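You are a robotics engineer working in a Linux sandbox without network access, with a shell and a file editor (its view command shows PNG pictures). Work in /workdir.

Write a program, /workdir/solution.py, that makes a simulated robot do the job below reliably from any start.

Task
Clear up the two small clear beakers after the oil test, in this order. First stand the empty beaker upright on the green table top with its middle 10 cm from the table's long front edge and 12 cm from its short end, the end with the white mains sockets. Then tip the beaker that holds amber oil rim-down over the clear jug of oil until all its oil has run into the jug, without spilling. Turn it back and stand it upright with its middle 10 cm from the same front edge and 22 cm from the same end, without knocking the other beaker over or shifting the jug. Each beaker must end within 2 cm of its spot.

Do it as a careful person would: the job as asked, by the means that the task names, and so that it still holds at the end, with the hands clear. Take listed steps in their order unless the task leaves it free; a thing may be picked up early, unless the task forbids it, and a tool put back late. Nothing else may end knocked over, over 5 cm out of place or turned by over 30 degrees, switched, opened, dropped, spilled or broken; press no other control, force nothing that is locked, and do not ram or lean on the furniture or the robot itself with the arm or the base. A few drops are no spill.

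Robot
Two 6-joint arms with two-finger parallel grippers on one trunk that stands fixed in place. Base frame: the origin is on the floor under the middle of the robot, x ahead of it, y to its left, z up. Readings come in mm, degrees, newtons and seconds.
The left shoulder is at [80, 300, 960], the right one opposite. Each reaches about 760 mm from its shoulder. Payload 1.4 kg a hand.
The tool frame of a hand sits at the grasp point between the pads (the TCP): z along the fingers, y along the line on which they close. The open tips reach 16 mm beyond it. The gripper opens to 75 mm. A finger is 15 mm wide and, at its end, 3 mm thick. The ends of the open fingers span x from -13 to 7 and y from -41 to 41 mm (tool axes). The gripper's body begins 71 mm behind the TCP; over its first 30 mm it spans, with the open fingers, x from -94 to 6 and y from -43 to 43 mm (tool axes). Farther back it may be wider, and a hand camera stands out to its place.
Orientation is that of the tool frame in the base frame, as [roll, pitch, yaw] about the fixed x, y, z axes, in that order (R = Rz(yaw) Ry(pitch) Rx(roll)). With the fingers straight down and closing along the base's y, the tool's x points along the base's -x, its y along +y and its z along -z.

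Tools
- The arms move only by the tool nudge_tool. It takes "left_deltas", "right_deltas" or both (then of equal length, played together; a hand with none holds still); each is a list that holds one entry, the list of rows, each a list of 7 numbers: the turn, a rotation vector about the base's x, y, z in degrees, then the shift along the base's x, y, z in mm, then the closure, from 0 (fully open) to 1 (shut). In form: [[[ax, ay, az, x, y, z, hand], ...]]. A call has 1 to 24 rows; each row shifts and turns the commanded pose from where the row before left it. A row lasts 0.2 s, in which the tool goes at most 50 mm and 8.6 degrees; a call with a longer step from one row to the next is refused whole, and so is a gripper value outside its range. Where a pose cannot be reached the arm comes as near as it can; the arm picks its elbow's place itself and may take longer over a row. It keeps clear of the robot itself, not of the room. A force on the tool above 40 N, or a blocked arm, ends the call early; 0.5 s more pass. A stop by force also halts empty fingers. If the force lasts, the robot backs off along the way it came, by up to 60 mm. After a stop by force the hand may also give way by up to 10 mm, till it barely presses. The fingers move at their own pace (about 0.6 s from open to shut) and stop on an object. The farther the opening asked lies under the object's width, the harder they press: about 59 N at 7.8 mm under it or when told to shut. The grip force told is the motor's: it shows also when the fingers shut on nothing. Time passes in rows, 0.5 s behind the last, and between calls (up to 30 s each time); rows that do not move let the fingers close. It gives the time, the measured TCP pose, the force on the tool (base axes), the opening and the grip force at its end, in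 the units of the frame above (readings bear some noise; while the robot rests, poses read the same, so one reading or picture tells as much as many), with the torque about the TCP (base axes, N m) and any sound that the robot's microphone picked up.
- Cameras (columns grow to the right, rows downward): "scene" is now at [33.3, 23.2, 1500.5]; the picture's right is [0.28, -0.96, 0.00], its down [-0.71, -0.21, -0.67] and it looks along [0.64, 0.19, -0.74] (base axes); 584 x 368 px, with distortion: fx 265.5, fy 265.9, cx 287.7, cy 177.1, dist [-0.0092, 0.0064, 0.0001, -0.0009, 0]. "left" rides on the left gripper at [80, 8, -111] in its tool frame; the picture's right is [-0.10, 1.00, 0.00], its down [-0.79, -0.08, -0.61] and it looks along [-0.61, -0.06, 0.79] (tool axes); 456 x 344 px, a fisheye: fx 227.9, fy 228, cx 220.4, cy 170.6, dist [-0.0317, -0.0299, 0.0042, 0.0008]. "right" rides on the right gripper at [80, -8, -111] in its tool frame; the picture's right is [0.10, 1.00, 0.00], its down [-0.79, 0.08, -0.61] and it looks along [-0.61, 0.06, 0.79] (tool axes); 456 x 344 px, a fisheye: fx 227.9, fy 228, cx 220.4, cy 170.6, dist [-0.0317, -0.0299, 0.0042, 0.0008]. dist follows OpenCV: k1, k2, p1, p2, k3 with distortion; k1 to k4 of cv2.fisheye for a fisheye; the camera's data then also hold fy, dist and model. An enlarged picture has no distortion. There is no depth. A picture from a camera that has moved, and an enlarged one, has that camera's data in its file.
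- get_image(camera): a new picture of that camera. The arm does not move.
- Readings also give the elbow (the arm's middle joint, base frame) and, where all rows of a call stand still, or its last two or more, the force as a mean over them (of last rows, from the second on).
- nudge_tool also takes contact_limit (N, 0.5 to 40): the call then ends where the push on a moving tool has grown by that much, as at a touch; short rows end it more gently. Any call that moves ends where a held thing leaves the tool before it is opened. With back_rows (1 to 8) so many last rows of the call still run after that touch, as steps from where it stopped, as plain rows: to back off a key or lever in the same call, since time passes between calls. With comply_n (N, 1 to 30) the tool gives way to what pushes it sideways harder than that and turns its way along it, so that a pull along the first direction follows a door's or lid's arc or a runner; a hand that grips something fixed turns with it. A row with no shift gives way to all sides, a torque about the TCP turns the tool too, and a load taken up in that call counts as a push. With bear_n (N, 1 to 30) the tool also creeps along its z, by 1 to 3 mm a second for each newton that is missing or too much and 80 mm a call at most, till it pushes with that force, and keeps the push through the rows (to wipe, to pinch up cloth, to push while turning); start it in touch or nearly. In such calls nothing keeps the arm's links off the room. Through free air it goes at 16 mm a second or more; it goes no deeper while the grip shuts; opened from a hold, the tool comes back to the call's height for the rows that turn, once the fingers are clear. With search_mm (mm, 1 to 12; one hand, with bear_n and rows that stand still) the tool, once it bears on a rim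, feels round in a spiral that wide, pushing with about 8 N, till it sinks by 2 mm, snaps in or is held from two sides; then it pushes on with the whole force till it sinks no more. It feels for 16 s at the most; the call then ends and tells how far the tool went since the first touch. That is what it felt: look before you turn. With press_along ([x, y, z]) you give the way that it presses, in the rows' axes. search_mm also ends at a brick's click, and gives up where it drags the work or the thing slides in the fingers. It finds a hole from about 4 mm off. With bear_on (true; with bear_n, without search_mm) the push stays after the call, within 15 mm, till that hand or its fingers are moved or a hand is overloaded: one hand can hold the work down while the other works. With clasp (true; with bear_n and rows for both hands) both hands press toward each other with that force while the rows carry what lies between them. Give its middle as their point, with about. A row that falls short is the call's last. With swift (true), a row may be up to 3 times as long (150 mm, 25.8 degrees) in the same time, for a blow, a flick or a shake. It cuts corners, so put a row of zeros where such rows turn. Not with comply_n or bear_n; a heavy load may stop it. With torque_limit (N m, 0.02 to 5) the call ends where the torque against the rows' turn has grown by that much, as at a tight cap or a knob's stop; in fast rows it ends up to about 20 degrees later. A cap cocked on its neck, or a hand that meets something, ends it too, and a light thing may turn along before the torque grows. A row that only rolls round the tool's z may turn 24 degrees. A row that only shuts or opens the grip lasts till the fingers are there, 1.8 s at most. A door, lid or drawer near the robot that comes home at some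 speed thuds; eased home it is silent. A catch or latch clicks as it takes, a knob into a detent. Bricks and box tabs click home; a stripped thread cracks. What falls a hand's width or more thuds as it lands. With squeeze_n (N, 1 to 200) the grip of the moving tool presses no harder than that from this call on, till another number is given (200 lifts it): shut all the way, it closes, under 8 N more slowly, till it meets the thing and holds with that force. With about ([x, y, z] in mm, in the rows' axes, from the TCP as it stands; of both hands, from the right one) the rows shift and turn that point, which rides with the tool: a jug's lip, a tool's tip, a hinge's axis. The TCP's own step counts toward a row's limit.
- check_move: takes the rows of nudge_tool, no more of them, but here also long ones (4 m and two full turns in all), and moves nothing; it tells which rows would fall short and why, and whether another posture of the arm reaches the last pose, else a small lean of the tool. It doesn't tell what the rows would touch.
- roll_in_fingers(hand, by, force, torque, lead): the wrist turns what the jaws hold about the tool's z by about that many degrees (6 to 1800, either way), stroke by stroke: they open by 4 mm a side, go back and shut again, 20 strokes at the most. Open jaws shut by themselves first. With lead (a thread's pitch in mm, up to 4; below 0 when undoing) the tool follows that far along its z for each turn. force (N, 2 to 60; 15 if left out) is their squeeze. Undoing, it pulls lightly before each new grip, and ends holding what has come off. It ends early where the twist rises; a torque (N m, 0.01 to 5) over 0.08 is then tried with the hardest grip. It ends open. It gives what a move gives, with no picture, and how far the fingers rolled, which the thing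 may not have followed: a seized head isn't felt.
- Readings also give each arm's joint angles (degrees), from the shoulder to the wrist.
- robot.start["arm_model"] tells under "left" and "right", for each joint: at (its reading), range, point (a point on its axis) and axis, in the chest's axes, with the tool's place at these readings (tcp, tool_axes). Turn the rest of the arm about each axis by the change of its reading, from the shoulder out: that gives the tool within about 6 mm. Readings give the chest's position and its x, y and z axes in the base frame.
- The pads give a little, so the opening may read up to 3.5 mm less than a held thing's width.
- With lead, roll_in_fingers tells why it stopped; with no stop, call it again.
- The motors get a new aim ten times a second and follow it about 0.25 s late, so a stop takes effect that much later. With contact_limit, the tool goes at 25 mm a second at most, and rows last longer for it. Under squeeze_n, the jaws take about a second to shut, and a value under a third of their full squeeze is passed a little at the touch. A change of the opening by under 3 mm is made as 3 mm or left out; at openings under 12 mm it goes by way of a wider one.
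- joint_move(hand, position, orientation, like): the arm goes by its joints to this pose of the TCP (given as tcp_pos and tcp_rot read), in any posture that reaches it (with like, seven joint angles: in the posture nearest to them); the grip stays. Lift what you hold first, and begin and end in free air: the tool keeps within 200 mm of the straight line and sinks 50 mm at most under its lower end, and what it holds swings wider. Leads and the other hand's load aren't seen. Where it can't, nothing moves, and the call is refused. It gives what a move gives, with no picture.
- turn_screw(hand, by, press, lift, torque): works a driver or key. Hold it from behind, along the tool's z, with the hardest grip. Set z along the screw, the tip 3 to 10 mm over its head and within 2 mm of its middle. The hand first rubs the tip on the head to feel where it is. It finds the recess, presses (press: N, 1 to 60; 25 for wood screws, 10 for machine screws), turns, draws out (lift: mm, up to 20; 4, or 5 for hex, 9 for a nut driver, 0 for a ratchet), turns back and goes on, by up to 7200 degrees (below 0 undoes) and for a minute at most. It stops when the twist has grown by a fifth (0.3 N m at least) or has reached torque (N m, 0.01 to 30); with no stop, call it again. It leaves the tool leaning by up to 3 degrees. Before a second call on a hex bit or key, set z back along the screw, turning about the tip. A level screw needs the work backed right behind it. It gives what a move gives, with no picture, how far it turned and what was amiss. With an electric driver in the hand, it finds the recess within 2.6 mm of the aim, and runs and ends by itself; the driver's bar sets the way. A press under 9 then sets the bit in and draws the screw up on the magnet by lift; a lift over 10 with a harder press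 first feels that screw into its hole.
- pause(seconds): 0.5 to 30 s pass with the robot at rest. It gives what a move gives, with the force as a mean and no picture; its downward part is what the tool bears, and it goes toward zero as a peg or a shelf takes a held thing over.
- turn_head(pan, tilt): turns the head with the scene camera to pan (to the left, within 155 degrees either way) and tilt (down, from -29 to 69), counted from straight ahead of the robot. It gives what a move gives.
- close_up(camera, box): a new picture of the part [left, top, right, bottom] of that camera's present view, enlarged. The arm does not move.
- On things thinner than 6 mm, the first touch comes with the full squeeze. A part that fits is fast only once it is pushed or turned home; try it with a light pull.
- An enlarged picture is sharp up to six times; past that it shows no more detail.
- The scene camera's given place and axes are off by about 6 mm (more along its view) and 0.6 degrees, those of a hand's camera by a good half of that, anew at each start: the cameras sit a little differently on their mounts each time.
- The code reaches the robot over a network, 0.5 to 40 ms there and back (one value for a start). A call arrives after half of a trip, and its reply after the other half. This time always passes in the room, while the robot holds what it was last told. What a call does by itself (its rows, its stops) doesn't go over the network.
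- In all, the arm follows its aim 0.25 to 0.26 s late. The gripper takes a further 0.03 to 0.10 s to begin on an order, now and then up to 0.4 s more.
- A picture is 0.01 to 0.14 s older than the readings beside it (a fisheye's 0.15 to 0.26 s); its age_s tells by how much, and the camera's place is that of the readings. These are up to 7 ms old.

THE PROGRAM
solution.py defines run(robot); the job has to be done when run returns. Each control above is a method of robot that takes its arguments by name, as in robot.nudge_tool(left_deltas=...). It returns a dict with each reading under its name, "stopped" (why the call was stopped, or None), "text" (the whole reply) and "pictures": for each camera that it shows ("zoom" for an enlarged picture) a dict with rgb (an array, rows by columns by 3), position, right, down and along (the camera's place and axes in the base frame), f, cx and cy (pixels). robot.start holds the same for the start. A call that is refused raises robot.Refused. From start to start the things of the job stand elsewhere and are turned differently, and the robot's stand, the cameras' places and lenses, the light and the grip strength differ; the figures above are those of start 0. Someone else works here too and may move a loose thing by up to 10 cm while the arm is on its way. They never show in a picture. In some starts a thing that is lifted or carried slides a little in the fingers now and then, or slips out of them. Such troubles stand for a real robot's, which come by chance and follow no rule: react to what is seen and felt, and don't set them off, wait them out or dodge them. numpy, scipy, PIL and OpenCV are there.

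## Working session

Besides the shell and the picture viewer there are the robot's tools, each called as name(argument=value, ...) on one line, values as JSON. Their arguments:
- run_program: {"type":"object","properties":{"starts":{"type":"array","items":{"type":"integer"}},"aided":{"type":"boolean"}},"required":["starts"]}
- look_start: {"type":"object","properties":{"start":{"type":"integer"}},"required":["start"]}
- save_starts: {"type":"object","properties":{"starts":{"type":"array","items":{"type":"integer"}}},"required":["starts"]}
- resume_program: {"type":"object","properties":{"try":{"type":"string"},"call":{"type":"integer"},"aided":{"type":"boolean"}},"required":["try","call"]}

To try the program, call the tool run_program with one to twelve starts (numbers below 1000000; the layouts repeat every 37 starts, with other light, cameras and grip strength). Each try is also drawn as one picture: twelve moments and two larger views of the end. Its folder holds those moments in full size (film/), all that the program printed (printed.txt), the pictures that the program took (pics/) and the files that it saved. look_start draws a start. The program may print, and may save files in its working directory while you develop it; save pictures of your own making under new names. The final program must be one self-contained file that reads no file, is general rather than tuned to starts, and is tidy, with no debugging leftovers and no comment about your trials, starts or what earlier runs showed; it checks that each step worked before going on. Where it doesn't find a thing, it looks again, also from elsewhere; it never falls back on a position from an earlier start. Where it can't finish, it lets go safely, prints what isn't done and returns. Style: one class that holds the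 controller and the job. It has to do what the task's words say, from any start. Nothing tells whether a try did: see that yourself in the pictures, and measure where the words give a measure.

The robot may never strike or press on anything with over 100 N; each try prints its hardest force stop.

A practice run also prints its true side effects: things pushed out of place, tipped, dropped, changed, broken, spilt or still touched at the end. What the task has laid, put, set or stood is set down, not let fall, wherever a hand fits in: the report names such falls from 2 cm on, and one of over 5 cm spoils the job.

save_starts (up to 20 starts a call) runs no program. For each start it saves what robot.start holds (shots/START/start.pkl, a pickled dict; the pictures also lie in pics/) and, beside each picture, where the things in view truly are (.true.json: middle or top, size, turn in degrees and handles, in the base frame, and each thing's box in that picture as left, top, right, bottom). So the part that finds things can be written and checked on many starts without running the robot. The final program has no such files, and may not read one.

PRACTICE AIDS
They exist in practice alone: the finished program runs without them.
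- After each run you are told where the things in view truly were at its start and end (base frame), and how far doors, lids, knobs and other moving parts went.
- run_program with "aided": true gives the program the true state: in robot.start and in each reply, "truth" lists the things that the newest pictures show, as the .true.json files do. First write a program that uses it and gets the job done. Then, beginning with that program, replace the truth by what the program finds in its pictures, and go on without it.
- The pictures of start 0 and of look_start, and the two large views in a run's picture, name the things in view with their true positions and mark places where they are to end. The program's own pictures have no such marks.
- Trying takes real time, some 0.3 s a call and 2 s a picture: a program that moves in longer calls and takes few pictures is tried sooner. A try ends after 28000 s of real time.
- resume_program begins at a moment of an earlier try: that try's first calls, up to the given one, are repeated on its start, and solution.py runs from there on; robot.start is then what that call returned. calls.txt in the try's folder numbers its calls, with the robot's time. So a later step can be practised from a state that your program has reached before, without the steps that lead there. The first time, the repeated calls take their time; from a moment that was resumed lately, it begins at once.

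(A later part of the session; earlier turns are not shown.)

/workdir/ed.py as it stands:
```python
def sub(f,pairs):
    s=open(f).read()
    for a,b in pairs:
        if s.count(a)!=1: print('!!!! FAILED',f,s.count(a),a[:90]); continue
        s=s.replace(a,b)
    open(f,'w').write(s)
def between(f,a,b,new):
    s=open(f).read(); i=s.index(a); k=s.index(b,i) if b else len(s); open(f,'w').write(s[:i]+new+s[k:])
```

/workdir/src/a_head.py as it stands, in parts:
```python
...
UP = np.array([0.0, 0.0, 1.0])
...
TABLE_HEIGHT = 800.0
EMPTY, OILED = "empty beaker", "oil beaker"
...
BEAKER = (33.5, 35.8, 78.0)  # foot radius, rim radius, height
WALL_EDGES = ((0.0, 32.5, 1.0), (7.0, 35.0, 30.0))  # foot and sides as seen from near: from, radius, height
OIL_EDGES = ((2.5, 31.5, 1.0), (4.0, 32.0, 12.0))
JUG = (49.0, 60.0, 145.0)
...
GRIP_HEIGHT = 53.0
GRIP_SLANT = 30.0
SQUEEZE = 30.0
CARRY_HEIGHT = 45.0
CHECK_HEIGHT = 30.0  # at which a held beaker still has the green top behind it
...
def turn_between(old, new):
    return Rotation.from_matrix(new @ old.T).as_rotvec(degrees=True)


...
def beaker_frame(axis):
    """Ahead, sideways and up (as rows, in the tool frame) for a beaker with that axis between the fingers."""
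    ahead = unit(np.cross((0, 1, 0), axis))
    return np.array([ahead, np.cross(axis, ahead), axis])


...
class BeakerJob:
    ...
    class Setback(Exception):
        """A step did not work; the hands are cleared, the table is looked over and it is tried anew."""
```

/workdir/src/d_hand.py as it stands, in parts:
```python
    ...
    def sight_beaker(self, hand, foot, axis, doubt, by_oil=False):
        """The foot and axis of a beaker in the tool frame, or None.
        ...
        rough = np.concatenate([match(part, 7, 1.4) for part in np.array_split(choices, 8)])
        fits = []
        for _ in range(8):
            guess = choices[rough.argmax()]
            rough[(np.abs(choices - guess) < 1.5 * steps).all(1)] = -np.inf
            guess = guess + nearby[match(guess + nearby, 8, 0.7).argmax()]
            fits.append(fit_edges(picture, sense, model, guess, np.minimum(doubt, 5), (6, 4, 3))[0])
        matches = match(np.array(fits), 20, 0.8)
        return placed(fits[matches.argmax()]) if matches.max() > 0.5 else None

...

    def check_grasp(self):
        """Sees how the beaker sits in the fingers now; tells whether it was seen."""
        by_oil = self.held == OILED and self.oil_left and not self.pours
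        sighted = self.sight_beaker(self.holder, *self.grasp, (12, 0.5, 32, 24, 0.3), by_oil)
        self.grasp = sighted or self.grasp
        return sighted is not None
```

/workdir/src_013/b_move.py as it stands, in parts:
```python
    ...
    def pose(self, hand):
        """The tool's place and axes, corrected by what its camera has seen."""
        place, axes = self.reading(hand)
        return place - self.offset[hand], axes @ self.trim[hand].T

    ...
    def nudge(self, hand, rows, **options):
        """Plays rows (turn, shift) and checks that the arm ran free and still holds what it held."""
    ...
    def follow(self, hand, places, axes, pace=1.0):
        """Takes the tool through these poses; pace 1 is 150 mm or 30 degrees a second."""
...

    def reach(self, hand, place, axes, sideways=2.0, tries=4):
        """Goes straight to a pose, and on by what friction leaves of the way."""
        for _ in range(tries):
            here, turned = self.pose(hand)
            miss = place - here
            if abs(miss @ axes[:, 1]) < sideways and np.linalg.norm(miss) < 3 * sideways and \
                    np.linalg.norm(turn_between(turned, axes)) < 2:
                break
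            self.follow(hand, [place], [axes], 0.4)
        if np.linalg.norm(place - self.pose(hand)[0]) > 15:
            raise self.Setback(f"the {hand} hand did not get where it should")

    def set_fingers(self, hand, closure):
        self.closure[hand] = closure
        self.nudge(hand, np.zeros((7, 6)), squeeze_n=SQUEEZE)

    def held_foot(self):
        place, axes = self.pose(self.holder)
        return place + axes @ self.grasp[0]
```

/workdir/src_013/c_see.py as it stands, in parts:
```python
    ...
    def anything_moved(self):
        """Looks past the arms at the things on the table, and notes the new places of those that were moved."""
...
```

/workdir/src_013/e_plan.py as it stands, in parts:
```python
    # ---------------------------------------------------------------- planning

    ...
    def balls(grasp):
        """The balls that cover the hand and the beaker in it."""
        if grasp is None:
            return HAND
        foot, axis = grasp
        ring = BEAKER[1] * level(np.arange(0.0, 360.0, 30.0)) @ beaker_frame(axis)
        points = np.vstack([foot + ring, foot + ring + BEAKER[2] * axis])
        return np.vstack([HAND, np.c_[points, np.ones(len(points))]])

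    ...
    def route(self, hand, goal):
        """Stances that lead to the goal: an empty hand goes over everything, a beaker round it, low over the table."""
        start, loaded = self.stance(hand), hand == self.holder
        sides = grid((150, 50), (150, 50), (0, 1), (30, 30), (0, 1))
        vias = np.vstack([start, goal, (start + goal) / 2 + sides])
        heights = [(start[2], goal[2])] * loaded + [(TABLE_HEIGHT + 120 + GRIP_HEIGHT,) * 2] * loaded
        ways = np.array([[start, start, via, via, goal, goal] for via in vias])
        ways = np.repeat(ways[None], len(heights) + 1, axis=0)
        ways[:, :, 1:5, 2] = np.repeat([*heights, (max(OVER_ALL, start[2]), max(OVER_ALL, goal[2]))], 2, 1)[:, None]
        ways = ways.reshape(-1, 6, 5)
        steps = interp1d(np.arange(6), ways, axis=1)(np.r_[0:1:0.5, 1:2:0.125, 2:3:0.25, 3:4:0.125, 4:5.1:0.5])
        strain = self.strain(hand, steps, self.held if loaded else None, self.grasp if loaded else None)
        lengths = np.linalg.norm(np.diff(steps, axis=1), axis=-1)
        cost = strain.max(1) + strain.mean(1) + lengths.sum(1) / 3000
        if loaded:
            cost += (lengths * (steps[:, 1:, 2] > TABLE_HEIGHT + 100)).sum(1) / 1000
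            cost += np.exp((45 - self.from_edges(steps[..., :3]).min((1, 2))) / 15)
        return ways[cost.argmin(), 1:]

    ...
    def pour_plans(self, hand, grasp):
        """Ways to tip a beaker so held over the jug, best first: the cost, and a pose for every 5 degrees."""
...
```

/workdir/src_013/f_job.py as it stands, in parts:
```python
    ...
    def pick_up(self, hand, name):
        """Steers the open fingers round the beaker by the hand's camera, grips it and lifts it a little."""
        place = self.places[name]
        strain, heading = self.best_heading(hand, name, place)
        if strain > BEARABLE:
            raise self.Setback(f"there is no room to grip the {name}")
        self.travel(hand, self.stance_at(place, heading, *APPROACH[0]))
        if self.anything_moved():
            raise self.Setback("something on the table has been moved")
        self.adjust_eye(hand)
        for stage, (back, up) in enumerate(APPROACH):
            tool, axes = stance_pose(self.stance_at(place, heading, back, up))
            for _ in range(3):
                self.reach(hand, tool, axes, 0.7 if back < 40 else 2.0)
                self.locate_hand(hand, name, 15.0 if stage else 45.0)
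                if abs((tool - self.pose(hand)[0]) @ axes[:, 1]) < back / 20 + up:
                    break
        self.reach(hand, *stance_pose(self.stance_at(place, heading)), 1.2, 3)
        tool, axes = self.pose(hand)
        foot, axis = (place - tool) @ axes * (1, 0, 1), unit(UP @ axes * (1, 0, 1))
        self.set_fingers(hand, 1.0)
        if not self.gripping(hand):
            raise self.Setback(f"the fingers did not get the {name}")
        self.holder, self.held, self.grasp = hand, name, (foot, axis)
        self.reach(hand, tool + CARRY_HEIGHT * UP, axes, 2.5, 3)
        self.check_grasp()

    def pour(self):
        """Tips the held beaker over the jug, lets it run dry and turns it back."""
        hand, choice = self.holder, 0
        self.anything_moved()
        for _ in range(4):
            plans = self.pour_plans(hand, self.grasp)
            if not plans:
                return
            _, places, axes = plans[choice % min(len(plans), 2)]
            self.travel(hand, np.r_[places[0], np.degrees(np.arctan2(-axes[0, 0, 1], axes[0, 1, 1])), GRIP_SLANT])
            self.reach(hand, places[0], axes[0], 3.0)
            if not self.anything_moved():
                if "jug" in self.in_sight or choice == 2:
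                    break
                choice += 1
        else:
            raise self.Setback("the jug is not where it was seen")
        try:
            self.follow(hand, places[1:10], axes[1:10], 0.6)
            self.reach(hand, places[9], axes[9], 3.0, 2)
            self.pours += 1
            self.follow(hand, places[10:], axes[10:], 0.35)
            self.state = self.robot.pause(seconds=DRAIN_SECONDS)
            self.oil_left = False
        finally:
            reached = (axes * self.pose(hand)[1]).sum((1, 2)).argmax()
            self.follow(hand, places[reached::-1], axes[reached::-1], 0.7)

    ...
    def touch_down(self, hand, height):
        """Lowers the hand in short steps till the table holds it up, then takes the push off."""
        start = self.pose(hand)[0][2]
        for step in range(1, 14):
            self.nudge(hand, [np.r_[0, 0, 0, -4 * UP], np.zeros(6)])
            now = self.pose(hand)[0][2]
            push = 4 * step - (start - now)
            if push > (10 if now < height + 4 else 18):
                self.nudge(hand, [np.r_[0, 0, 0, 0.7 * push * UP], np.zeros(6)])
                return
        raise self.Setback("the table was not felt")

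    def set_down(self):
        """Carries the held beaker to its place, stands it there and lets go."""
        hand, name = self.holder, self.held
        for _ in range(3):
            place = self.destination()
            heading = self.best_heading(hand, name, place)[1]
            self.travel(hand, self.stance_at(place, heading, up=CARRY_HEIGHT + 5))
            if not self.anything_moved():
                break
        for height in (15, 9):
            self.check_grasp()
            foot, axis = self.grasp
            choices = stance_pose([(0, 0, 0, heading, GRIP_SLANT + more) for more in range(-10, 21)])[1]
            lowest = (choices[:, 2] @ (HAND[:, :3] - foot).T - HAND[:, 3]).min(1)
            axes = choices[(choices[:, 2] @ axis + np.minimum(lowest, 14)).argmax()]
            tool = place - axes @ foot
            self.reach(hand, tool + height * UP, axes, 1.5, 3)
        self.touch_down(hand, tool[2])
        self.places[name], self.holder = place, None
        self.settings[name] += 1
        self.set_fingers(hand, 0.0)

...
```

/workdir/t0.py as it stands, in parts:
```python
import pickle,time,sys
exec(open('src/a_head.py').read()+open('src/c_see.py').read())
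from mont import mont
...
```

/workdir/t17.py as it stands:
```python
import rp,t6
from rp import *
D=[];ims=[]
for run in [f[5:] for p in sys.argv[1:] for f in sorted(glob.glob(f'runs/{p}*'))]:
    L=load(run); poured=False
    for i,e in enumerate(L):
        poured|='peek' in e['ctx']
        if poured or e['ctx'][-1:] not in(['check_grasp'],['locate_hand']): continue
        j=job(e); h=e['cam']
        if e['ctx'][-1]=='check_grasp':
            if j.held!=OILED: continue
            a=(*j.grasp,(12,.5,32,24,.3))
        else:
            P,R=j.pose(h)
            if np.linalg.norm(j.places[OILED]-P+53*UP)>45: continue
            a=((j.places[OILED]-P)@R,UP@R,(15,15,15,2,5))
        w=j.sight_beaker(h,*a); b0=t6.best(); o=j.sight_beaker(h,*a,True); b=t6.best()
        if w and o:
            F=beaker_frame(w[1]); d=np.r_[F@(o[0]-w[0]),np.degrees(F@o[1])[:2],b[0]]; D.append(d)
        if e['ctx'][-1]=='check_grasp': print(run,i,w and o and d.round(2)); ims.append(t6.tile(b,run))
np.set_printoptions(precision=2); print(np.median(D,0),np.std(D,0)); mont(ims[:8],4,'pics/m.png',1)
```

View /workdir/pics/m.png

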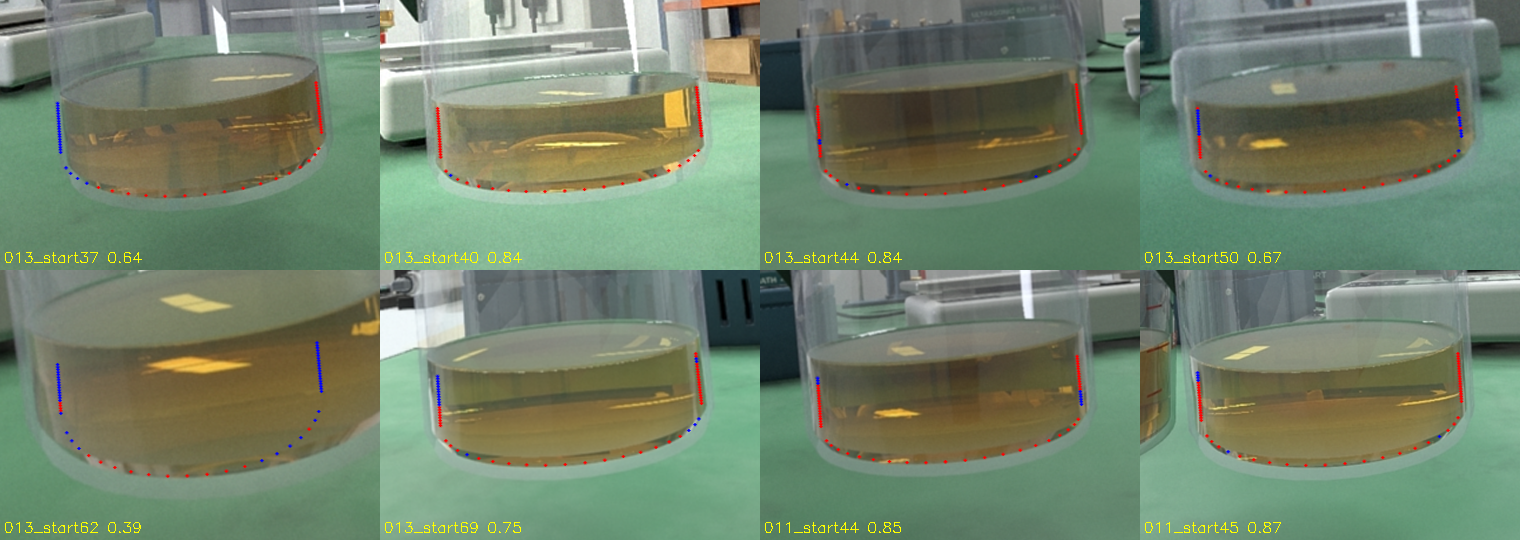

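```bash
cd /workdir; python3 - <<'E'
from ed import *
sub('src/a_head.py',[("OIL_EDGES = ((2.5, 31.5, 1.0), (4.0, 32.0, 12.0))","OIL_EDGES = ((2.5, 30.8, 1.0), (4.0, 31.3, 12.0))"),
("GRIP_SLANT = 30.0\n","GRIP_SLANT = 30.0\nLOWEST_HOLD = 85.0  # of a foot under the tool: a beaker that slides is caught by its rim\n")])
between('src/d_hand.py',"    def check_grasp(self):","    # ---------------------------------------------------------------- planning",'''    def check_grasp(self):
        """Sees how the beaker sits in the fingers now; tells whether it was seen."""
        foot, axis = self.grasp
        midway = foot - (foot @ axis + (GRIP_HEIGHT + LOWEST_HOLD) / 2 - 4) * axis
        by_oil = self.held == OILED and not self.pours
        sighted = self.sight_beaker(self.holder, midway, axis, (16, 2, 24, 24, 1.5), by_oil)
        self.grasp = sighted or self.grasp
        return sighted is not None

    def firmly_held(self):
        """Whether the fingers are round the beaker's middle and well under its rim."""
        ahead, _, up = beaker_frame(self.grasp[1]) @ self.grasp[0]
        return abs(ahead) < 13 and -up < BEAKER[2] - 8

''')
sub('src/d_hand.py',[("matches.max() > 0.5 ","matches.max() > 0.53 ")])
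sub('src/e_plan.py',[('"""The balls that cover the hand and the beaker in it."""','"""The balls that cover the hand and the beaker in it, also if that slides."""'),
("points = np.vstack([foot + ring, foot + ring + BEAKER[2] * axis])","points = np.vstack([foot + ring + up * axis for up in (-LOWEST_HOLD - foot @ axis, 0, BEAKER[2])])")])
between('src/b_move.py',"    def reach(self","    def set_fingers",'''    def reach(self, hand, place, axes, sideways=2.0, tries=4):
        """Goes straight to a pose, and on by what friction leaves of the way, but does not bear down."""
        push = 0.0
        for _ in range(tries):
            here, turned = self.pose(hand)
            miss = place - here
            if abs(miss @ axes[:, 1]) < sideways and np.linalg.norm(miss) < 3 * sideways and \\
                    np.linalg.norm(turn_between(turned, axes)) < 2:
                break
            self.follow(hand, [place], [axes], 0.4)
            push += self.pose(hand)[0][2] - place[2]
            if push > 28:
                self.nudge(hand, [np.r_[0, 0, 0, min(push, 45) * UP], np.zeros(6)])
                raise self.Setback(f"the {hand} hand has come down on something")
        if np.linalg.norm(place - self.pose(hand)[0]) > 15:
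            raise self.Setback(f"the {hand} hand did not get where it should")

''')
sub('src/f_job.py',[("self.reach(hand, tool + CARRY_HEIGHT * UP, axes, 2.5, 3)","self.reach(hand, tool + CHECK_HEIGHT * UP, axes, 2.5, 3)"),
("up=CARRY_HEIGHT + 5))","up=CARRY_HEIGHT))"),
("""        for height in (15, 9):
            self.check_grasp()
""","""        for height in (CHECK_HEIGHT, 10):
            if not self.check_grasp() and height < CHECK_HEIGHT:
                break
"""),
("for step in range(1, 14):","for step in range(1, 20):"),
("""        for _ in range(4):
            plans = self.pour_plans(hand, self.grasp)
            if not plans:
                return
""","""        for _ in range(5):
            plans = self.pour_plans(hand, self.grasp) if self.firmly_held() else []
            if not plans:
                return
"""),
("""            if not self.anything_moved():
                if "jug" in self.in_sight or choice == 2:
""","""            foot = self.grasp[0]
            self.check_grasp()
            if not self.anything_moved() and np.linalg.norm(self.grasp[0] - foot) < 8:
                if "jug" in self.in_sight or choice == 2:
""")])
E
grep -n "push" runs/01[13]*/dev.txt | head -2; cat t3.py; python3 t3.py 2>&1 | tail -40
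```

```text
from t2 import *
for s in (eval(sys.argv[1]) if sys.argv[1:] else range(37)):
    j,T=mkjob(s); j.poor_views=[T['u']]; U=np.degrees(np.arctan2(T['u'][1],T['u'][0])); out=f'{s:2d}'
    R=stance_pose([0,0,0,0,GRIP_SLANT])[1]; j.grasp=(-GRIP_HEIGHT*UP@R,UP@R)
    for k in range(6):
        n=j.next_beaker()
        if n is None: break
        h=j.best_hand(n); c,a=j.best_heading(h,n,j.places[n]); j.holder,j.held=h,n; out+=f' | {h[0]}:{n[0]} {c:.1f}@{a-U:.0f}'
        if j.pour_due(n):
            p=j.pour_plans(h,j.grasp); out+=f' pour {p[0][0]:.1f}/{5*len(p[0][1])-5}' if p else ' nopour'; j.oil_left=not p
        d=j.destination(); c,a=j.best_heading(h,n,d); j.places[n]=d; j.settings[n]+=1; j.holder=None; out+=f' >{j.from_edges(d).round().astype(int)} {c:.1f}@{a-U:.0f}'
    print(out)
 0 | r:e 0.0@-60 >[120 100] 0.0@-110 | l:o 0.0@-80 pour 1.9/135 >[220 100] 0.1@-170
 1 | r:e 0.0@-75 >[120 100] 0.0@-120 | l:o 0.0@-75 pour 1.8/135 >[220 100] 0.1@-160
 2 | r:e 0.0@-65 >[120 100] 0.0@-110 | l:o 0.0@-95 pour 1.8/135 >[220 100] 0.1@-165
 3 | l:e 0.0@-75 >[120 100] 0.0@-80 | l:o 0.1@-65 pour 4.8/120 >[220 100] 0.2@-140
 4 | r:e 0.0@-85 >[120 100] 0.0@-110 | l:o 0.0@-75 pour 1.8/135 >[220 100] 0.1@-170
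 5 | r:e 0.0@-90 >[120 100] 0.0@-110 | l:o 0.0@-70 pour 1.8/135 >[220 100] 0.1@-170
 6 | r:e 0.0@-65 >[120 100] 0.0@-115 | l:o 0.2@-45 pour 1.8/135 >[220 100] 0.1@-165
 7 | r:e 0.0@-90 >[120 100] 0.0@-110 | l:o 0.0@-90 pour 1.8/135 >[220 100] 0.1@-155
 8 | l:e 0.0@-75 >[120 100] 0.0@-75 | l:o 0.1@-75 pour 2.7/125 >[220 100] 0.3@-95
 9 | r:e 0.0@-90 >[120 100] 0.0@-110 | l:o 0.0@-80 pour 1.8/135 >[220 100] 0.1@-165
10 | r:e 0.0@-75 >[120 100] 0.0@-120 | l:o 0.0@-90 pour 1.9/135 >[220 100] 0.1@-160
11 | r:e 0.0@-100 >[120 100] 0.0@-120 | l:o 0.0@-90 pour 1.8/135 >[220 100] 0.1@-160
12 | r:e 0.0@-85 >[120 100] 0.0@-110 | l:o 0.2@-45 pour 1.8/135 >[220 100] 0.1@-170
13 | r:e 0.0@-85 >[120 100] 0.0@-70 | l:o 0.1@-95 pour 1.8/135 >[220 100] 0.2@-100
14 | r:e 0.0@-60 >[120 100] 0.0@-115 | l:o 0.0@-85 pour 1.8/135 >[220 100] 0.1@-165
15 | r:e 0.0@-65 >[120 100] 0.0@-80 | l:o 0.0@-95 pour 2.0/135 >[220 100] 0.1@-155
16 | r:e 0.0@-65 >[120 100] 0.0@-110 | l:o 0.0@-75 pour 1.8/135 >[220 100] 0.1@-170
17 | r:e 0.2@-45 >[120 100] 0.0@-95 | l:o 0.0@-95 pour 1.8/135 >[220 100] 0.1@-150
18 | l:e 0.0@-90 >[120 100] 0.0@-120 | l:o 0.1@-60 pour 1.8/135 >[220 100] 0.1@-170
19 | r:e 0.0@-105 >[120 100] 0.2@-75 | l:o 0.2@-130 pour 1.9/135 >[220 100] 0.2@-95
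20 | r:e 0.1@-60 >[120 100] 0.1@-110 | l:o 0.0@-130 pour 1.8/135 >[220 100] 0.1@-155
21 | l:e 0.0@-95 >[120 100] 0.0@-120 | l:o 0.0@-90 pour 1.8/135 >[220 100] 0.1@-165
22 | r:e 0.0@-85 >[120 100] 0.0@-110 | l:o 0.0@-70 pour 1.8/135 >[220 100] 0.1@-170
23 | r:e 0.1@-75 >[120 100] 0.0@-110 | l:o 0.0@-75 pour 1.8/135 >[220 100] 0.1@-170
24 | r:e 0.1@-75 >[120 100] 0.0@-95 | l:o 0.0@-80 pour 1.8/135 >[220 100] 0.1@-155
25 | r:e 0.1@-60 >[120 100] 0.3@-45 | l:o 0.5@-105 pour 1.8/135 >[220 100] 0.3@-95
26 | r:e 0.0@-100 >[120 100] 0.0@-115 | l:o 0.0@-120 pour 1.8/135 >[220 100] 0.1@-155
27 | r:e 0.0@-90 >[120 100] 0.0@-115 | l:o 0.1@-60 pour 1.8/135 >[220 100] 0.1@-165
28 | r:e 0.0@-70 >[120 100] 0.0@-120 | l:o 0.0@-95 pour 1.8/135 >[220 100] 0.1@-160
29 | r:e 0.0@-70 >[120 100] 0.0@-120 | l:o 0.0@-95 pour 1.8/135 >[220 100] 0.1@-170
30 | l:e 0.0@-60 >[120 100] 0.0@-105 | l:o 0.0@-65 pour 3.1/125 >[220 100] 0.2@-145
31 | r:e 0.0@-80 >[120 100] 0.0@-110 | l:o 0.0@-95 pour 1.8/135 >[220 100] 0.1@-165
32 | l:e 0.0@-70 >[120 100] 0.0@-105 | l:o 0.0@-65 pour 11.0/115 >[220 100] 0.2@-145
33 | r:e 0.0@-95 >[120 100] 0.0@-120 | l:o 0.0@-125 pour 1.8/135 >[220 100] 0.1@-170
34 | r:e 0.0@-80 >[120 100] 0.0@-95 | l:o 0.0@-70 pour 1.8/135 >[490  70] 0.0@-90 | r:o 0.0@-85 >[220 100] 0.1@-140
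35 | r:e 0.1@-60 >[120 100] 0.0@-110 | l:o 0.0@-75 pour 1.8/135 >[220 100] 0.1@-165
36 | l:e 0.0@-95 >[120 100] 0.0@-120 | l:o 0.0@-70 pour 1.8/135 >[220 100] 0.1@-155Traceback (most recent call last):
  File "<stdin>", line 4, in <module>
  File "/workdir/ed.py", line 8, in between
    s=open(f).read(); i=s.index(a); k=s.index(b,i) if b else len(s); open(f,'w').write(s[:i]+new+s[k:])
                                      ~~~~~~~^^^^^
ValueError: substring not found
```

```bash
cd /workdir; python3 - <<'E'
from ed import *
between('src/d_hand.py',"    def check_grasp(self):",None,'''    def check_grasp(self):
        """Sees how the beaker sits in the fingers now; tells whether it was seen."""
        foot, axis = self.grasp
        midway = foot - (foot @ axis + (GRIP_HEIGHT + LOWEST_HOLD) / 2 - 4) * axis
        by_oil = self.held == OILED and not self.pours
        sighted = self.sight_beaker(self.holder, midway, axis, (16, 2, 24, 24, 1.5), by_oil)
        self.grasp = sighted or self.grasp
        return sighted is not None

    def firmly_held(self):
        """Whether the fingers are round the beaker's middle and well under its rim."""
        ahead, _, up = beaker_frame(self.grasp[1]) @ self.grasp[0]
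        return abs(ahead) < 13 and -up < BEAKER[2] - 8

''')
sub('src/d_hand.py',[("matches.max() > 0.5 ","matches.max() > 0.53 ")])
sub('src/e_plan.py',[('"""The balls that cover the hand and the beaker in it."""','"""The balls that cover the hand and the beaker in it, also if that slides."""'),
("points = np.vstack([foot + ring, foot + ring + BEAKER[2] * axis])","points = np.vstack([foot + ring + up * axis for up in (-LOWEST_HOLD - foot @ axis, 0, BEAKER[2])])")])
between('src/b_move.py',"    def reach(self","    def set_fingers",'''    def reach(self, hand, place, axes, sideways=2.0, tries=4):
        """Goes straight to a pose, and on by what friction leaves of the way, but does not bear down."""
        push = 0.0
        for _ in range(tries):
            here, turned = self.pose(hand)
            miss = place - here
            if abs(miss @ axes[:, 1]) < sideways and np.linalg.norm(miss) < 3 * sideways and \\
                    np.linalg.norm(turn_between(turned, axes)) < 2:
                break
            self.follow(hand, [place], [axes], 0.4)
            push += self.pose(hand)[0][2] - place[2]
            if push > 28:
                self.nudge(hand, [np.r_[0, 0, 0, min(push, 45) * UP], np.zeros(6)])
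                raise self.Setback(f"the {hand} hand has come down on something")
        if np.linalg.norm(place - self.pose(hand)[0]) > 15:
            raise self.Setback(f"the {hand} hand did not get where it should")

''')
sub('src/f_job.py',[("self.reach(hand, tool + CARRY_HEIGHT * UP, axes, 2.5, 3)","self.reach(hand, tool + CHECK_HEIGHT * UP, axes, 2.5, 3)"),
("up=CARRY_HEIGHT + 5))","up=CARRY_HEIGHT))"),
("""        for height in (15, 9):
            self.check_grasp()
""","""        for height in (CHECK_HEIGHT, 10):
            if not self.check_grasp() and height < CHECK_HEIGHT:
                break
"""),
("for step in range(1, 14):","for step in range(1, 20):"),
("""        for _ in range(4):
            plans = self.pour_plans(hand, self.grasp)
            if not plans:
                return
""","""        for _ in range(5):
            plans = self.pour_plans(hand, self.grasp) if self.firmly_held() else []
            if not plans:
                return
"""),
("""            if not self.anything_moved():
                if "jug" in self.in_sight or choice == 2:
""","""            foot = self.grasp[0]
            self.check_grasp()
            if not self.anything_moved() and np.linalg.norm(self.grasp[0] - foot) < 8:
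                if "jug" in self.in_sight or choice == 2:
""")])
sub('src/e_plan.py',[("heights = [(start[2], goal[2])] * loaded","heights = [(max(start[2], TABLE_HEIGHT + GRIP_HEIGHT + CARRY_HEIGHT), goal[2])] * loaded")])
E
grep -n LOWEST src/a_head.py; python3 t3.py '[3,8,13,25,30,32,34]'; python3 t6.py 013 011; python3 t17.py 013 011 | tail -1; ./mk.sh
```

```text
34:LOWEST_HOLD = 85.0  # of a foot under the tool: a beaker that slides is caught by its rim
 3 | l:e 0.0@-75 >[120 100] 0.0@-80 | l:o 0.1@-65 pour 5.3/120 >[220 100] 0.2@-140
 8 | l:e 0.0@-75 >[120 100] 0.0@-75 | l:o 0.1@-75 pour 2.8/125 >[220 100] 0.3@-95
13 | r:e 0.0@-85 >[120 100] 0.0@-70 | l:o 0.1@-95 pour 1.8/135 >[220 100] 0.2@-100
25 | r:e 0.1@-60 >[120 100] 0.3@-45 | l:o 0.5@-105 pour 1.8/135 >[220 100] 0.3@-95
30 | l:e 0.0@-60 >[120 100] 0.0@-105 | l:o 0.0@-65 pour 3.6/125 >[220 100] 0.2@-145
32 | l:e 0.0@-70 >[120 100] 0.0@-105 | l:o 0.0@-65 pour 11.1/115 >[220 100] 0.2@-145
34 | r:e 0.0@-80 >[120 100] 0.0@-95 | l:o 0.0@-70 pour 1.9/135 >[490  70] 0.0@-90 | r:o 0.0@-85 >[220 100] 0.1@-140
269 pics 120 s; rms [1.04 0.91 0.66 0.69 0.25] held [-0.78 -0.35 -2.39  0.  ] [4.16 1.02 7.86 3.19] shares [0.85 0.45 0.44 0.7 ]
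340#38[6,0,-1,2,0]0.83 340#52H[4,-3,-34,0]0.90 340#54H[1,-3,-33,2]0.92 340#55H[-3,-3,-33,5]0.79 340#57H[-8,-2,-28,8]0.91 340#58H[-8,-2,-28,8]0.90 344#9lNone[0.4,0.4,0.0]0.40 362#14cNone[0.6,0.8,0.2]0.52 362#35H[-15,-5,-13,8]0.67 362#45H[-11,-3,-19,9]0.59 362#46H[-20,0,-12,5]0.64 145#34H[6,-1,7,-12]0.76 145#35H[8,0,6,-12]0.91 150#14H[9,-2,-6,0]0.60 150#48cNone[0.7,0.8,0.1]0.58 150#69cNone[0.8,0.1,0.2]0.53 156#13cNone[0.6,1.0,0.6]0.59 156#14H[1,1,3,-9]0.68 171#8[-1,4,-1,-1,0]0.91
[ 0.96 -0.55  0.51 -1.53  0.19  0.83] [3.12 2.19 1.47 1.85 1.1  0.08]
1014 solution.py
```

run_program(starts=[40,62,78,83,84,85,88,90,91,94], aided=true)

```text
start 40: the program ran to its end; ended at 156 s after 116 calls; force stops 0; side effects: none; picture: runs/014_start40/film.png
truly, at the start (base frame, mm): graduated beaker middle [453.0, -139.0, 840.0], turned 175.0 degrees; green table top top [601.0, 106.0, 800.0], turned -135.0 degrees; spray beaker middle [532.0, 61.0, 840.0], turned -142.0 degrees; oil jug middle [680.0, 142.0, 872.0], turned 33.0 degrees; tare key middle [595.0, -165.0, 842.0], slid to -0.0 (shut 0.0, open 2.0); parts scale middle [687.0, -192.0, 829.0], turned -135.0 degrees; lead tester plug middle [751.0, -465.0, 910.0], turned 135.0 degrees; lead tester cord middle [822.0, -318.0, 812.0]
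truly, at the end (base frame, mm): graduated beaker middle [416.0, -64.0, 840.0], turned 166.0 degrees; green table top top [601.0, 106.0, 800.0], turned -135.0 degrees; spray beaker middle [481.0, 12.0, 840.0], turned 142.0 degrees; oil jug middle [680.0, 142.0, 872.0], turned 33.0 degrees
truly, parts that move: tare key slides from 0 (shut) to 2 (open) mm: -0 at the start, -0 to -0 on the way, -0 at the end; power key slides from 0 (shut) to 2 (open) mm: -0 at the start, -0 to -0 on the way, -0 at the end; test key slides from 0 (shut) to 2 (open) mm: -0 at the start, -0 to -0 on the way, -0 at the end; ohm key slides from 0 (shut) to 2 (open) mm: -0 at the start, -0 to -0 on the way, -0 at the end; socket latch button slides from 0 (shut) to 4 (open) mm: -0 at the start, -0 to -0 on the way, -0 at the end
Done: the oil is poured and both beakers stand on their spots.

start 62: the program ran to its end; ended at 284 s after 215 calls; force stops 0; side effects: oil jug was pushed out of place; picture: runs/014_start62/film.png
truly, at the start (base frame, mm): graduated beaker middle [500.0, -211.0, 840.0], turned -90.0 degrees; green table top top [450.0, 50.0, 800.0], turned -90.0 degrees; spray beaker middle [445.0, -107.0, 840.0], turned -72.0 degrees; oil jug middle [459.0, 83.0, 872.0], turned -123.0 degrees; tare key middle [638.0, -146.0, 842.0], slid to -0.0 (shut 0.0, open 2.0); socket latch button middle [700.0, 285.0, 883.0], slid to -0.0 (shut 0.0, open 4.0); test key middle [708.0, 161.0, 863.0], slid to -0.0 (shut 0.0, open 2.0); power key middle [708.0, 106.0, 863.0], slid to -0.0 (shut 0.0, open 2.0); parts scale middle [722.0, -100.0, 829.0], turned -90.0 degrees; ohm key middle [757.0, 132.0, 863.0], slid to -0.0 (shut 0.0, open 2.0)
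truly, at the end (base frame, mm): graduated beaker middle [435.0, -195.0, 840.0], turned -103.0 degrees; green table top top [450.0, 50.0, 800.0], turned -90.0 degrees; spray beaker middle [425.0, -102.0, 840.0], turned -115.0 degrees; oil jug middle [513.0, 167.0, 872.0], turned -173.0 degrees
truly, parts that move: tare key slides from 0 (shut) to 2 (open) mm: -0 at the start, -0 to -0 on the way, -0 at the end; socket latch button slides from 0 (shut) to 4 (open) mm: -0 at the start, -0 to -0 on the way, -0 at the end; test key slides from 0 (shut) to 2 (open) mm: -0 at the start, -0 to -0 on the way, -0 at the end; power key slides from 0 (shut) to 2 (open) mm: -0 at the start, -0 to -0 on the way, -0 at the end; ohm key slides from 0 (shut) to 2 (open) mm: -0 at the start, -0 to -0 on the way, -0 at the end
Trying anew: something on the table has been moved.
Done: the oil is poured and both beakers stand on their spots.

start 78: the program ran to its end; ended at 203 s after 155 calls; force stops 0; side effects: none; picture: runs/014_start78/film.png
truly, at the start (base frame, mm): graduated beaker middle [493.0, 25.0, 840.0], turned 59.0 degrees; green table top top [500.0, 50.0, 800.0], turned -90.0 degrees; spray beaker middle [468.0, 188.0, 840.0], turned 177.0 degrees; oil jug middle [502.0, 352.0, 872.0], turned 163.0 degrees; tare key middle [688.0, -146.0, 842.0], slid to -0.0 (shut 0.0, open 2.0); parts scale middle [772.0, -100.0, 829.0], turned -90.0 degrees; socket latch button middle [750.0, 285.0, 883.0], slid to -0.0 (shut 0.0, open 4.0)
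truly, at the end (base frame, mm): graduated beaker middle [479.0, -201.0, 840.0], turned 32.0 degrees; green table top top [500.0, 50.0, 800.0], turned -90.0 degrees; spray beaker middle [474.0, -101.0, 840.0], turned 83.0 degrees; oil jug middle [502.0, 352.0, 872.0], turned 163.0 degrees
truly, parts that move: tare key slides from 0 (shut) to 2 (open) mm: -0 at the start, -0 to -0 on the way, -0 at the end; socket latch button slides from 0 (shut) to 4 (open) mm: -0 at the start, -0 to -0 on the way, -0 at the end; power key slides from 0 (shut) to 2 (open) mm: -0 at the start, -0 to -0 on the way, -0 at the end; test key slides from 0 (shut) to 2 (open) mm: -0 at the start, -0 to -0 on the way, -0 at the end; ohm key slides from 0 (shut) to 2 (open) mm: -0 at the start, -0 to -0 on the way, -0 at the end
Done: the oil is poured and both beakers stand on their spots.

start 83: the program ran to its end; ended at 204 s after 154 calls; force stops 0; side effects: none; picture: runs/014_start83/film.png
truly, at the start (base frame, mm): graduated beaker middle [452.0, -58.0, 840.0], turned 115.0 degrees; green table top top [500.0, 50.0, 800.0], turned -90.0 degrees; spray beaker middle [421.0, 97.0, 840.0], turned -175.0 degrees; oil jug middle [461.0, 259.0, 872.0], turned 162.0 degrees; tare key middle [688.0, -146.0, 842.0], slid to -0.0 (shut 0.0, open 2.0); parts scale middle [772.0, -100.0, 829.0], turned -90.0 degrees; socket latch button middle [750.0, 285.0, 883.0], slid to -0.0 (shut 0.0, open 4.0)
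truly, at the end (base frame, mm): graduated beaker middle [479.0, -199.0, 840.0], turned 92.0 degrees; green table top top [500.0, 50.0, 800.0], turned -90.0 degrees; spray beaker middle [478.0, -98.0, 840.0], turned 106.0 degrees; oil jug middle [461.0, 259.0, 872.0], turned 162.0 degrees
truly, parts that move: tare key slides from 0 (shut) to 2 (open) mm: -0 at the start, -0 to -0 on the way, -0 at the end; socket latch button slides from 0 (shut) to 4 (open) mm: -0 at the start, -0 to -0 on the way, -0 at the end; power key slides from 0 (shut) to 2 (open) mm: -0 at the start, -0 to -0 on the way, -0 at the end; test key slides from 0 (shut) to 2 (open) mm: -0 at the start, -0 to -0 on the way, -0 at the end; ohm key slides from 0 (shut) to 2 (open) mm: -0 at the start, -0 to -0 on the way, -0 at the end
Trying anew: the fingers did not get the empty beaker.
Done: the oil is poured and both beakers stand on their spots.

start 84: the program ran to its end; ended at 197 s after 144 calls; force stops 0; side effects: none; picture: runs/014_start84/film.png
truly, at the start (base frame, mm): graduated beaker middle [514.0, -37.0, 840.0], turned -20.0 degrees; green table top top [500.0, -50.0, 800.0], turned -90.0 degrees; spray beaker middle [481.0, 103.0, 840.0], turned 11.0 degrees; oil jug middle [517.0, 273.0, 872.0], turned -13.0 degrees; tare key middle [688.0, -246.0, 842.0], slid to -0.0 (shut 0.0, open 2.0); parts scale middle [772.0, -200.0, 829.0], turned -90.0 degrees
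truly, at the end (base frame, mm): graduated beaker middle [477.0, -294.0, 840.0], turned -130.0 degrees; green table top top [500.0, -50.0, 800.0], turned -90.0 degrees; spray beaker middle [483.0, -193.0, 840.0], turned -23.0 degrees; oil jug middle [517.0, 273.0, 872.0], turned -13.0 degrees
truly, parts that move: tare key slides from 0 (shut) to 2 (open) mm: -0 at the start, -0 to -0 on the way, -0 at the end; power key slides from 0 (shut) to 2 (open) mm: -0 at the start, -0 to -0 on the way, -0 at the end; test key slides from 0 (shut) to 2 (open) mm: -0 at the start, -0 to -0 on the way, -0 at the end; ohm key slides from 0 (shut) to 2 (open) mm: -0 at the start, -0 to -0 on the way, -0 at the end; socket latch button slides from 0 (shut) to 4 (open) mm: -0 at the start, -0 to -0 on the way, -0 at the end
Trying anew: the hand's camera does not show the empty beaker where it should be.
Trying anew: the right hand has come down on something.
Done: the oil is poured and both beakers stand on their spots.

start 85: the program ran to its end; ended at 164 s after 121 calls; force stops 0; side effects: none; picture: runs/014_start85/film.png
truly, at the start (base frame, mm): graduated beaker middle [492.0, -123.0, 840.0], turned -124.0 degrees; green table top top [500.0, -50.0, 800.0], turned -90.0 degrees; spray beaker middle [463.0, 77.0, 840.0], turned 77.0 degrees; oil jug middle [507.0, 250.0, 872.0], turned -43.0 degrees; tare key middle [688.0, -246.0, 842.0], slid to -0.0 (shut 0.0, open 2.0); parts scale middle [772.0, -200.0, 829.0], turned -90.0 degrees
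truly, at the end (base frame, mm): graduated beaker middle [477.0, -291.0, 840.0], turned -144.0 degrees; green table top top [500.0, -50.0, 800.0], turned -90.0 degrees; spray beaker middle [475.0, -191.0, 840.0], turned -1.0 degrees; oil jug middle [507.0, 250.0, 872.0], turned -43.0 degrees
truly, parts that move: tare key slides from 0 (shut) to 2 (open) mm: -0 at the start, -0 to -0 on the way, -0 at the end; power key slides from 0 (shut) to 2 (open) mm: -0 at the start, -0 to -0 on the way, -0 at the end; test key slides from 0 (shut) to 2 (open) mm: -0 at the start, -0 to -0 on the way, -0 at the end; ohm key slides from 0 (shut) to 2 (open) mm: -0 at the start, -0 to -0 on the way, -0 at the end; socket latch button slides from 0 (shut) to 4 (open) mm: -0 at the start, -0 to -0 on the way, -0 at the end
Done: the oil is poured and both beakers stand on their spots.

start 88: the program ran to its end; ended at 207 s after 155 calls; force stops 0; side effects: none; picture: runs/014_start88/film.png
truly, at the start (base frame, mm): graduated beaker middle [548.0, 17.0, 840.0], turned -81.0 degrees; green table top top [500.0, 0.0, 800.0], turned -90.0 degrees; spray beaker middle [473.0, 127.0, 840.0], turned -81.0 degrees; oil jug middle [482.0, 306.0, 872.0], turned 176.0 degrees; tare key middle [688.0, -196.0, 842.0], slid to -0.0 (shut 0.0, open 2.0); parts scale middle [772.0, -150.0, 829.0], turned -90.0 degrees; socket latch button middle [750.0, 235.0, 883.0], slid to -0.0 (shut 0.0, open 4.0)
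truly, at the end (base frame, mm): graduated beaker middle [480.0, -251.0, 840.0], turned -136.0 degrees; green table top top [500.0, 0.0, 800.0], turned -90.0 degrees; spray beaker middle [480.0, -163.0, 840.0], turned -128.0 degrees; oil jug middle [482.0, 306.0, 872.0], turned 176.0 degrees
truly, parts that move: tare key slides from 0 (shut) to 2 (open) mm: -0 at the start, -0 to -0 on the way, -0 at the end; socket latch button slides from 0 (shut) to 4 (open) mm: -0 at the start, -0 to -0 on the way, -0 at the end; power key slides from 0 (shut) to 2 (open) mm: -0 at the start, -0 to -0 on the way, -0 at the end; test key slides from 0 (shut) to 2 (open) mm: -0 at the start, -0 to -0 on the way, -0 at the end; ohm key slides from 0 (shut) to 2 (open) mm: -0 at the start, -0 to -0 on the way, -0 at the end
Done: the oil is poured and both beakers stand on their spots.

start 90: the program ran to its end; ended at 177 s after 223 calls; force stops 0; side effects: spray beaker tipped; spilled 53 ml or g; something was spilt; picture: runs/014_start90/film.png
truly, at the start (base frame, mm): graduated beaker middle [527.0, 93.0, 840.0], turned -70.0 degrees; green table top top [500.0, 50.0, 800.0], turned -90.0 degrees; spray beaker middle [470.0, 208.0, 840.0], turned -90.0 degrees; oil jug middle [520.0, 365.0, 872.0], turned -45.0 degrees; tare key middle [688.0, -146.0, 842.0], slid to -0.0 (shut 0.0, open 2.0); parts scale middle [772.0, -100.0, 829.0], turned -90.0 degrees; socket latch button middle [750.0, 285.0, 883.0], slid to -0.0 (shut 0.0, open 4.0)
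truly, at the end (base frame, mm): graduated beaker middle [489.0, -199.0, 840.0], turned -91.0 degrees; green table top top [500.0, 50.0, 800.0], turned -90.0 degrees; spray beaker middle [601.0, 175.0, 835.0], turned 65.0 degrees; oil jug middle [520.0, 365.0, 872.0], turned -45.0 degrees
truly, parts that move: tare key slides from 0 (shut) to 2 (open) mm: -0 at the start, -0 to -0 on the way, -0 at the end; socket latch button slides from 0 (shut) to 4 (open) mm: -0 at the start, -0 to -0 on the way, -0 at the end; power key slides from 0 (shut) to 2 (open) mm: -0 at the start, -0 to -0 on the way, -0 at the end; test key slides from 0 (shut) to 2 (open) mm: -0 at the start, -0 to -0 on the way, -0 at the end; ohm key slides from 0 (shut) to 2 (open) mm: -0 at the start, -0 to -0 on the way, -0 at the end
Trying anew: the hand's camera does not show the empty beaker where it should be.
Trying anew: the oil beaker slipped out of the fingers.
Trying anew: the jug and two upright beakers were not found.
Trying anew: the jug and two upright beakers were not found.
Trying anew: the jug and two upright beakers were not found.
Trying anew: the jug and two upright beakers were not found.
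Trying anew: the jug and two upright beakers were not found.
Trying anew: the jug and two upright beakers were not found.
Trying anew: the jug and two upright beakers were not found.
Trying anew: the jug and two upright beakers were not found.
Trying anew: the jug and two upright beakers were not found.
Trying anew: the jug and two upright beakers were not found.
Trying anew: the jug and two upright beakers were not found.
Not done: the empty beaker is not seen on its spot; the oil beaker is not seen on its spot; the oil is not poured.

start 91: the program ran to its end; ended at 155 s after 110 calls; force stops 0; side effects: none; picture: runs/014_start91/film.png
truly, at the start (base frame, mm): graduated beaker middle [557.0, -125.0, 840.0], turned -10.0 degrees; green table top top [500.0, 50.0, 800.0], turned -90.0 degrees; spray beaker middle [457.0, -53.0, 840.0], turned -90.0 degrees; oil jug middle [502.0, 160.0, 872.0], turned -84.0 degrees; tare key middle [688.0, -146.0, 842.0], slid to -0.0 (shut 0.0, open 2.0); parts scale middle [772.0, -100.0, 829.0], turned -90.0 degrees; socket latch button middle [750.0, 285.0, 883.0], slid to -0.0 (shut 0.0, open 4.0)
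truly, at the end (base frame, mm): graduated beaker middle [480.0, -199.0, 840.0], turned -63.0 degrees; green table top top [500.0, 50.0, 800.0], turned -90.0 degrees; spray beaker middle [479.0, -103.0, 840.0], turned -134.0 degrees; oil jug middle [502.0, 160.0, 872.0], turned -84.0 degrees
truly, parts that move: tare key slides from 0 (shut) to 2 (open) mm: -0 at the start, -0 to -0 on the way, -0 at the end; socket latch button slides from 0 (shut) to 4 (open) mm: -0 at the start, -0 to -0 on the way, -0 at the end; power key slides from 0 (shut) to 2 (open) mm: -0 at the start, -0 to -0 on the way, -0 at the end; test key slides from 0 (shut) to 2 (open) mm: -0 at the start, -0 to -0 on the way, -0 at the end; ohm key slides from 0 (shut) to 2 (open) mm: -0 at the start, -0 to -0 on the way, -0 at the end
Done: the oil is poured and both beakers stand on their spots.

start 94: the program ran to its end; ended at 255 s after 202 calls; force stops 0; side effects: none; picture: runs/014_start94/film.png
truly, at the start (base frame, mm): graduated beaker middle [480.0, -194.0, 840.0], turned -138.0 degrees; green table top top [450.0, 0.0, 800.0], turned -90.0 degrees; spray beaker middle [396.0, -88.0, 840.0], turned 103.0 degrees; oil jug middle [440.0, 147.0, 872.0], turned -69.0 degrees; tare key middle [638.0, -196.0, 842.0], slid to -0.0 (shut 0.0, open 2.0); socket latch button middle [700.0, 235.0, 883.0], slid to -0.0 (shut 0.0, open 4.0); parts scale middle [722.0, -150.0, 829.0], turned -90.0 degrees; test key middle [708.0, 111.0, 863.0], slid to -0.0 (shut 0.0, open 2.0); power key middle [708.0, 56.0, 863.0], slid to -0.0 (shut 0.0, open 2.0); ohm key middle [757.0, 82.0, 863.0], slid to -0.0 (shut 0.0, open 2.0)
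truly, at the end (base frame, mm): graduated beaker middle [429.0, -243.0, 840.0], turned 131.0 degrees; green table top top [450.0, 0.0, 800.0], turned -90.0 degrees; spray beaker middle [429.0, -149.0, 840.0], turned 119.0 degrees; oil jug middle [440.0, 147.0, 872.0], turned -69.0 degrees
truly, parts that move: tare key slides from 0 (shut) to 2 (open) mm: -0 at the start, -0 to -0 on the way, -0 at the end; socket latch button slides from 0 (shut) to 4 (open) mm: -0 at the start, -0 to -0 on the way, -0 at the end; test key slides from 0 (shut) to 2 (open) mm: -0 at the start, -0 to -0 on the way, -0 at the end; power key slides from 0 (shut) to 2 (open) mm: -0 at the start, -0 to -0 on the way, -0 at the end; ohm key slides from 0 (shut) to 2 (open) mm: -0 at the start, -0 to -0 on the way, -0 at the end
Trying anew: the hand's camera does not show the empty beaker where it should be.
Trying anew: the hand's camera does not show the empty beaker where it should be.
Trying anew: the left arm was stopped: stopped in row 9 (left hand): the held thing left the tool; the commanded pose is now the measured one.
Trying anew: the oil beaker slipped out of the fingers.
Done: the oil is poured and both beakers stand on their spots.
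```

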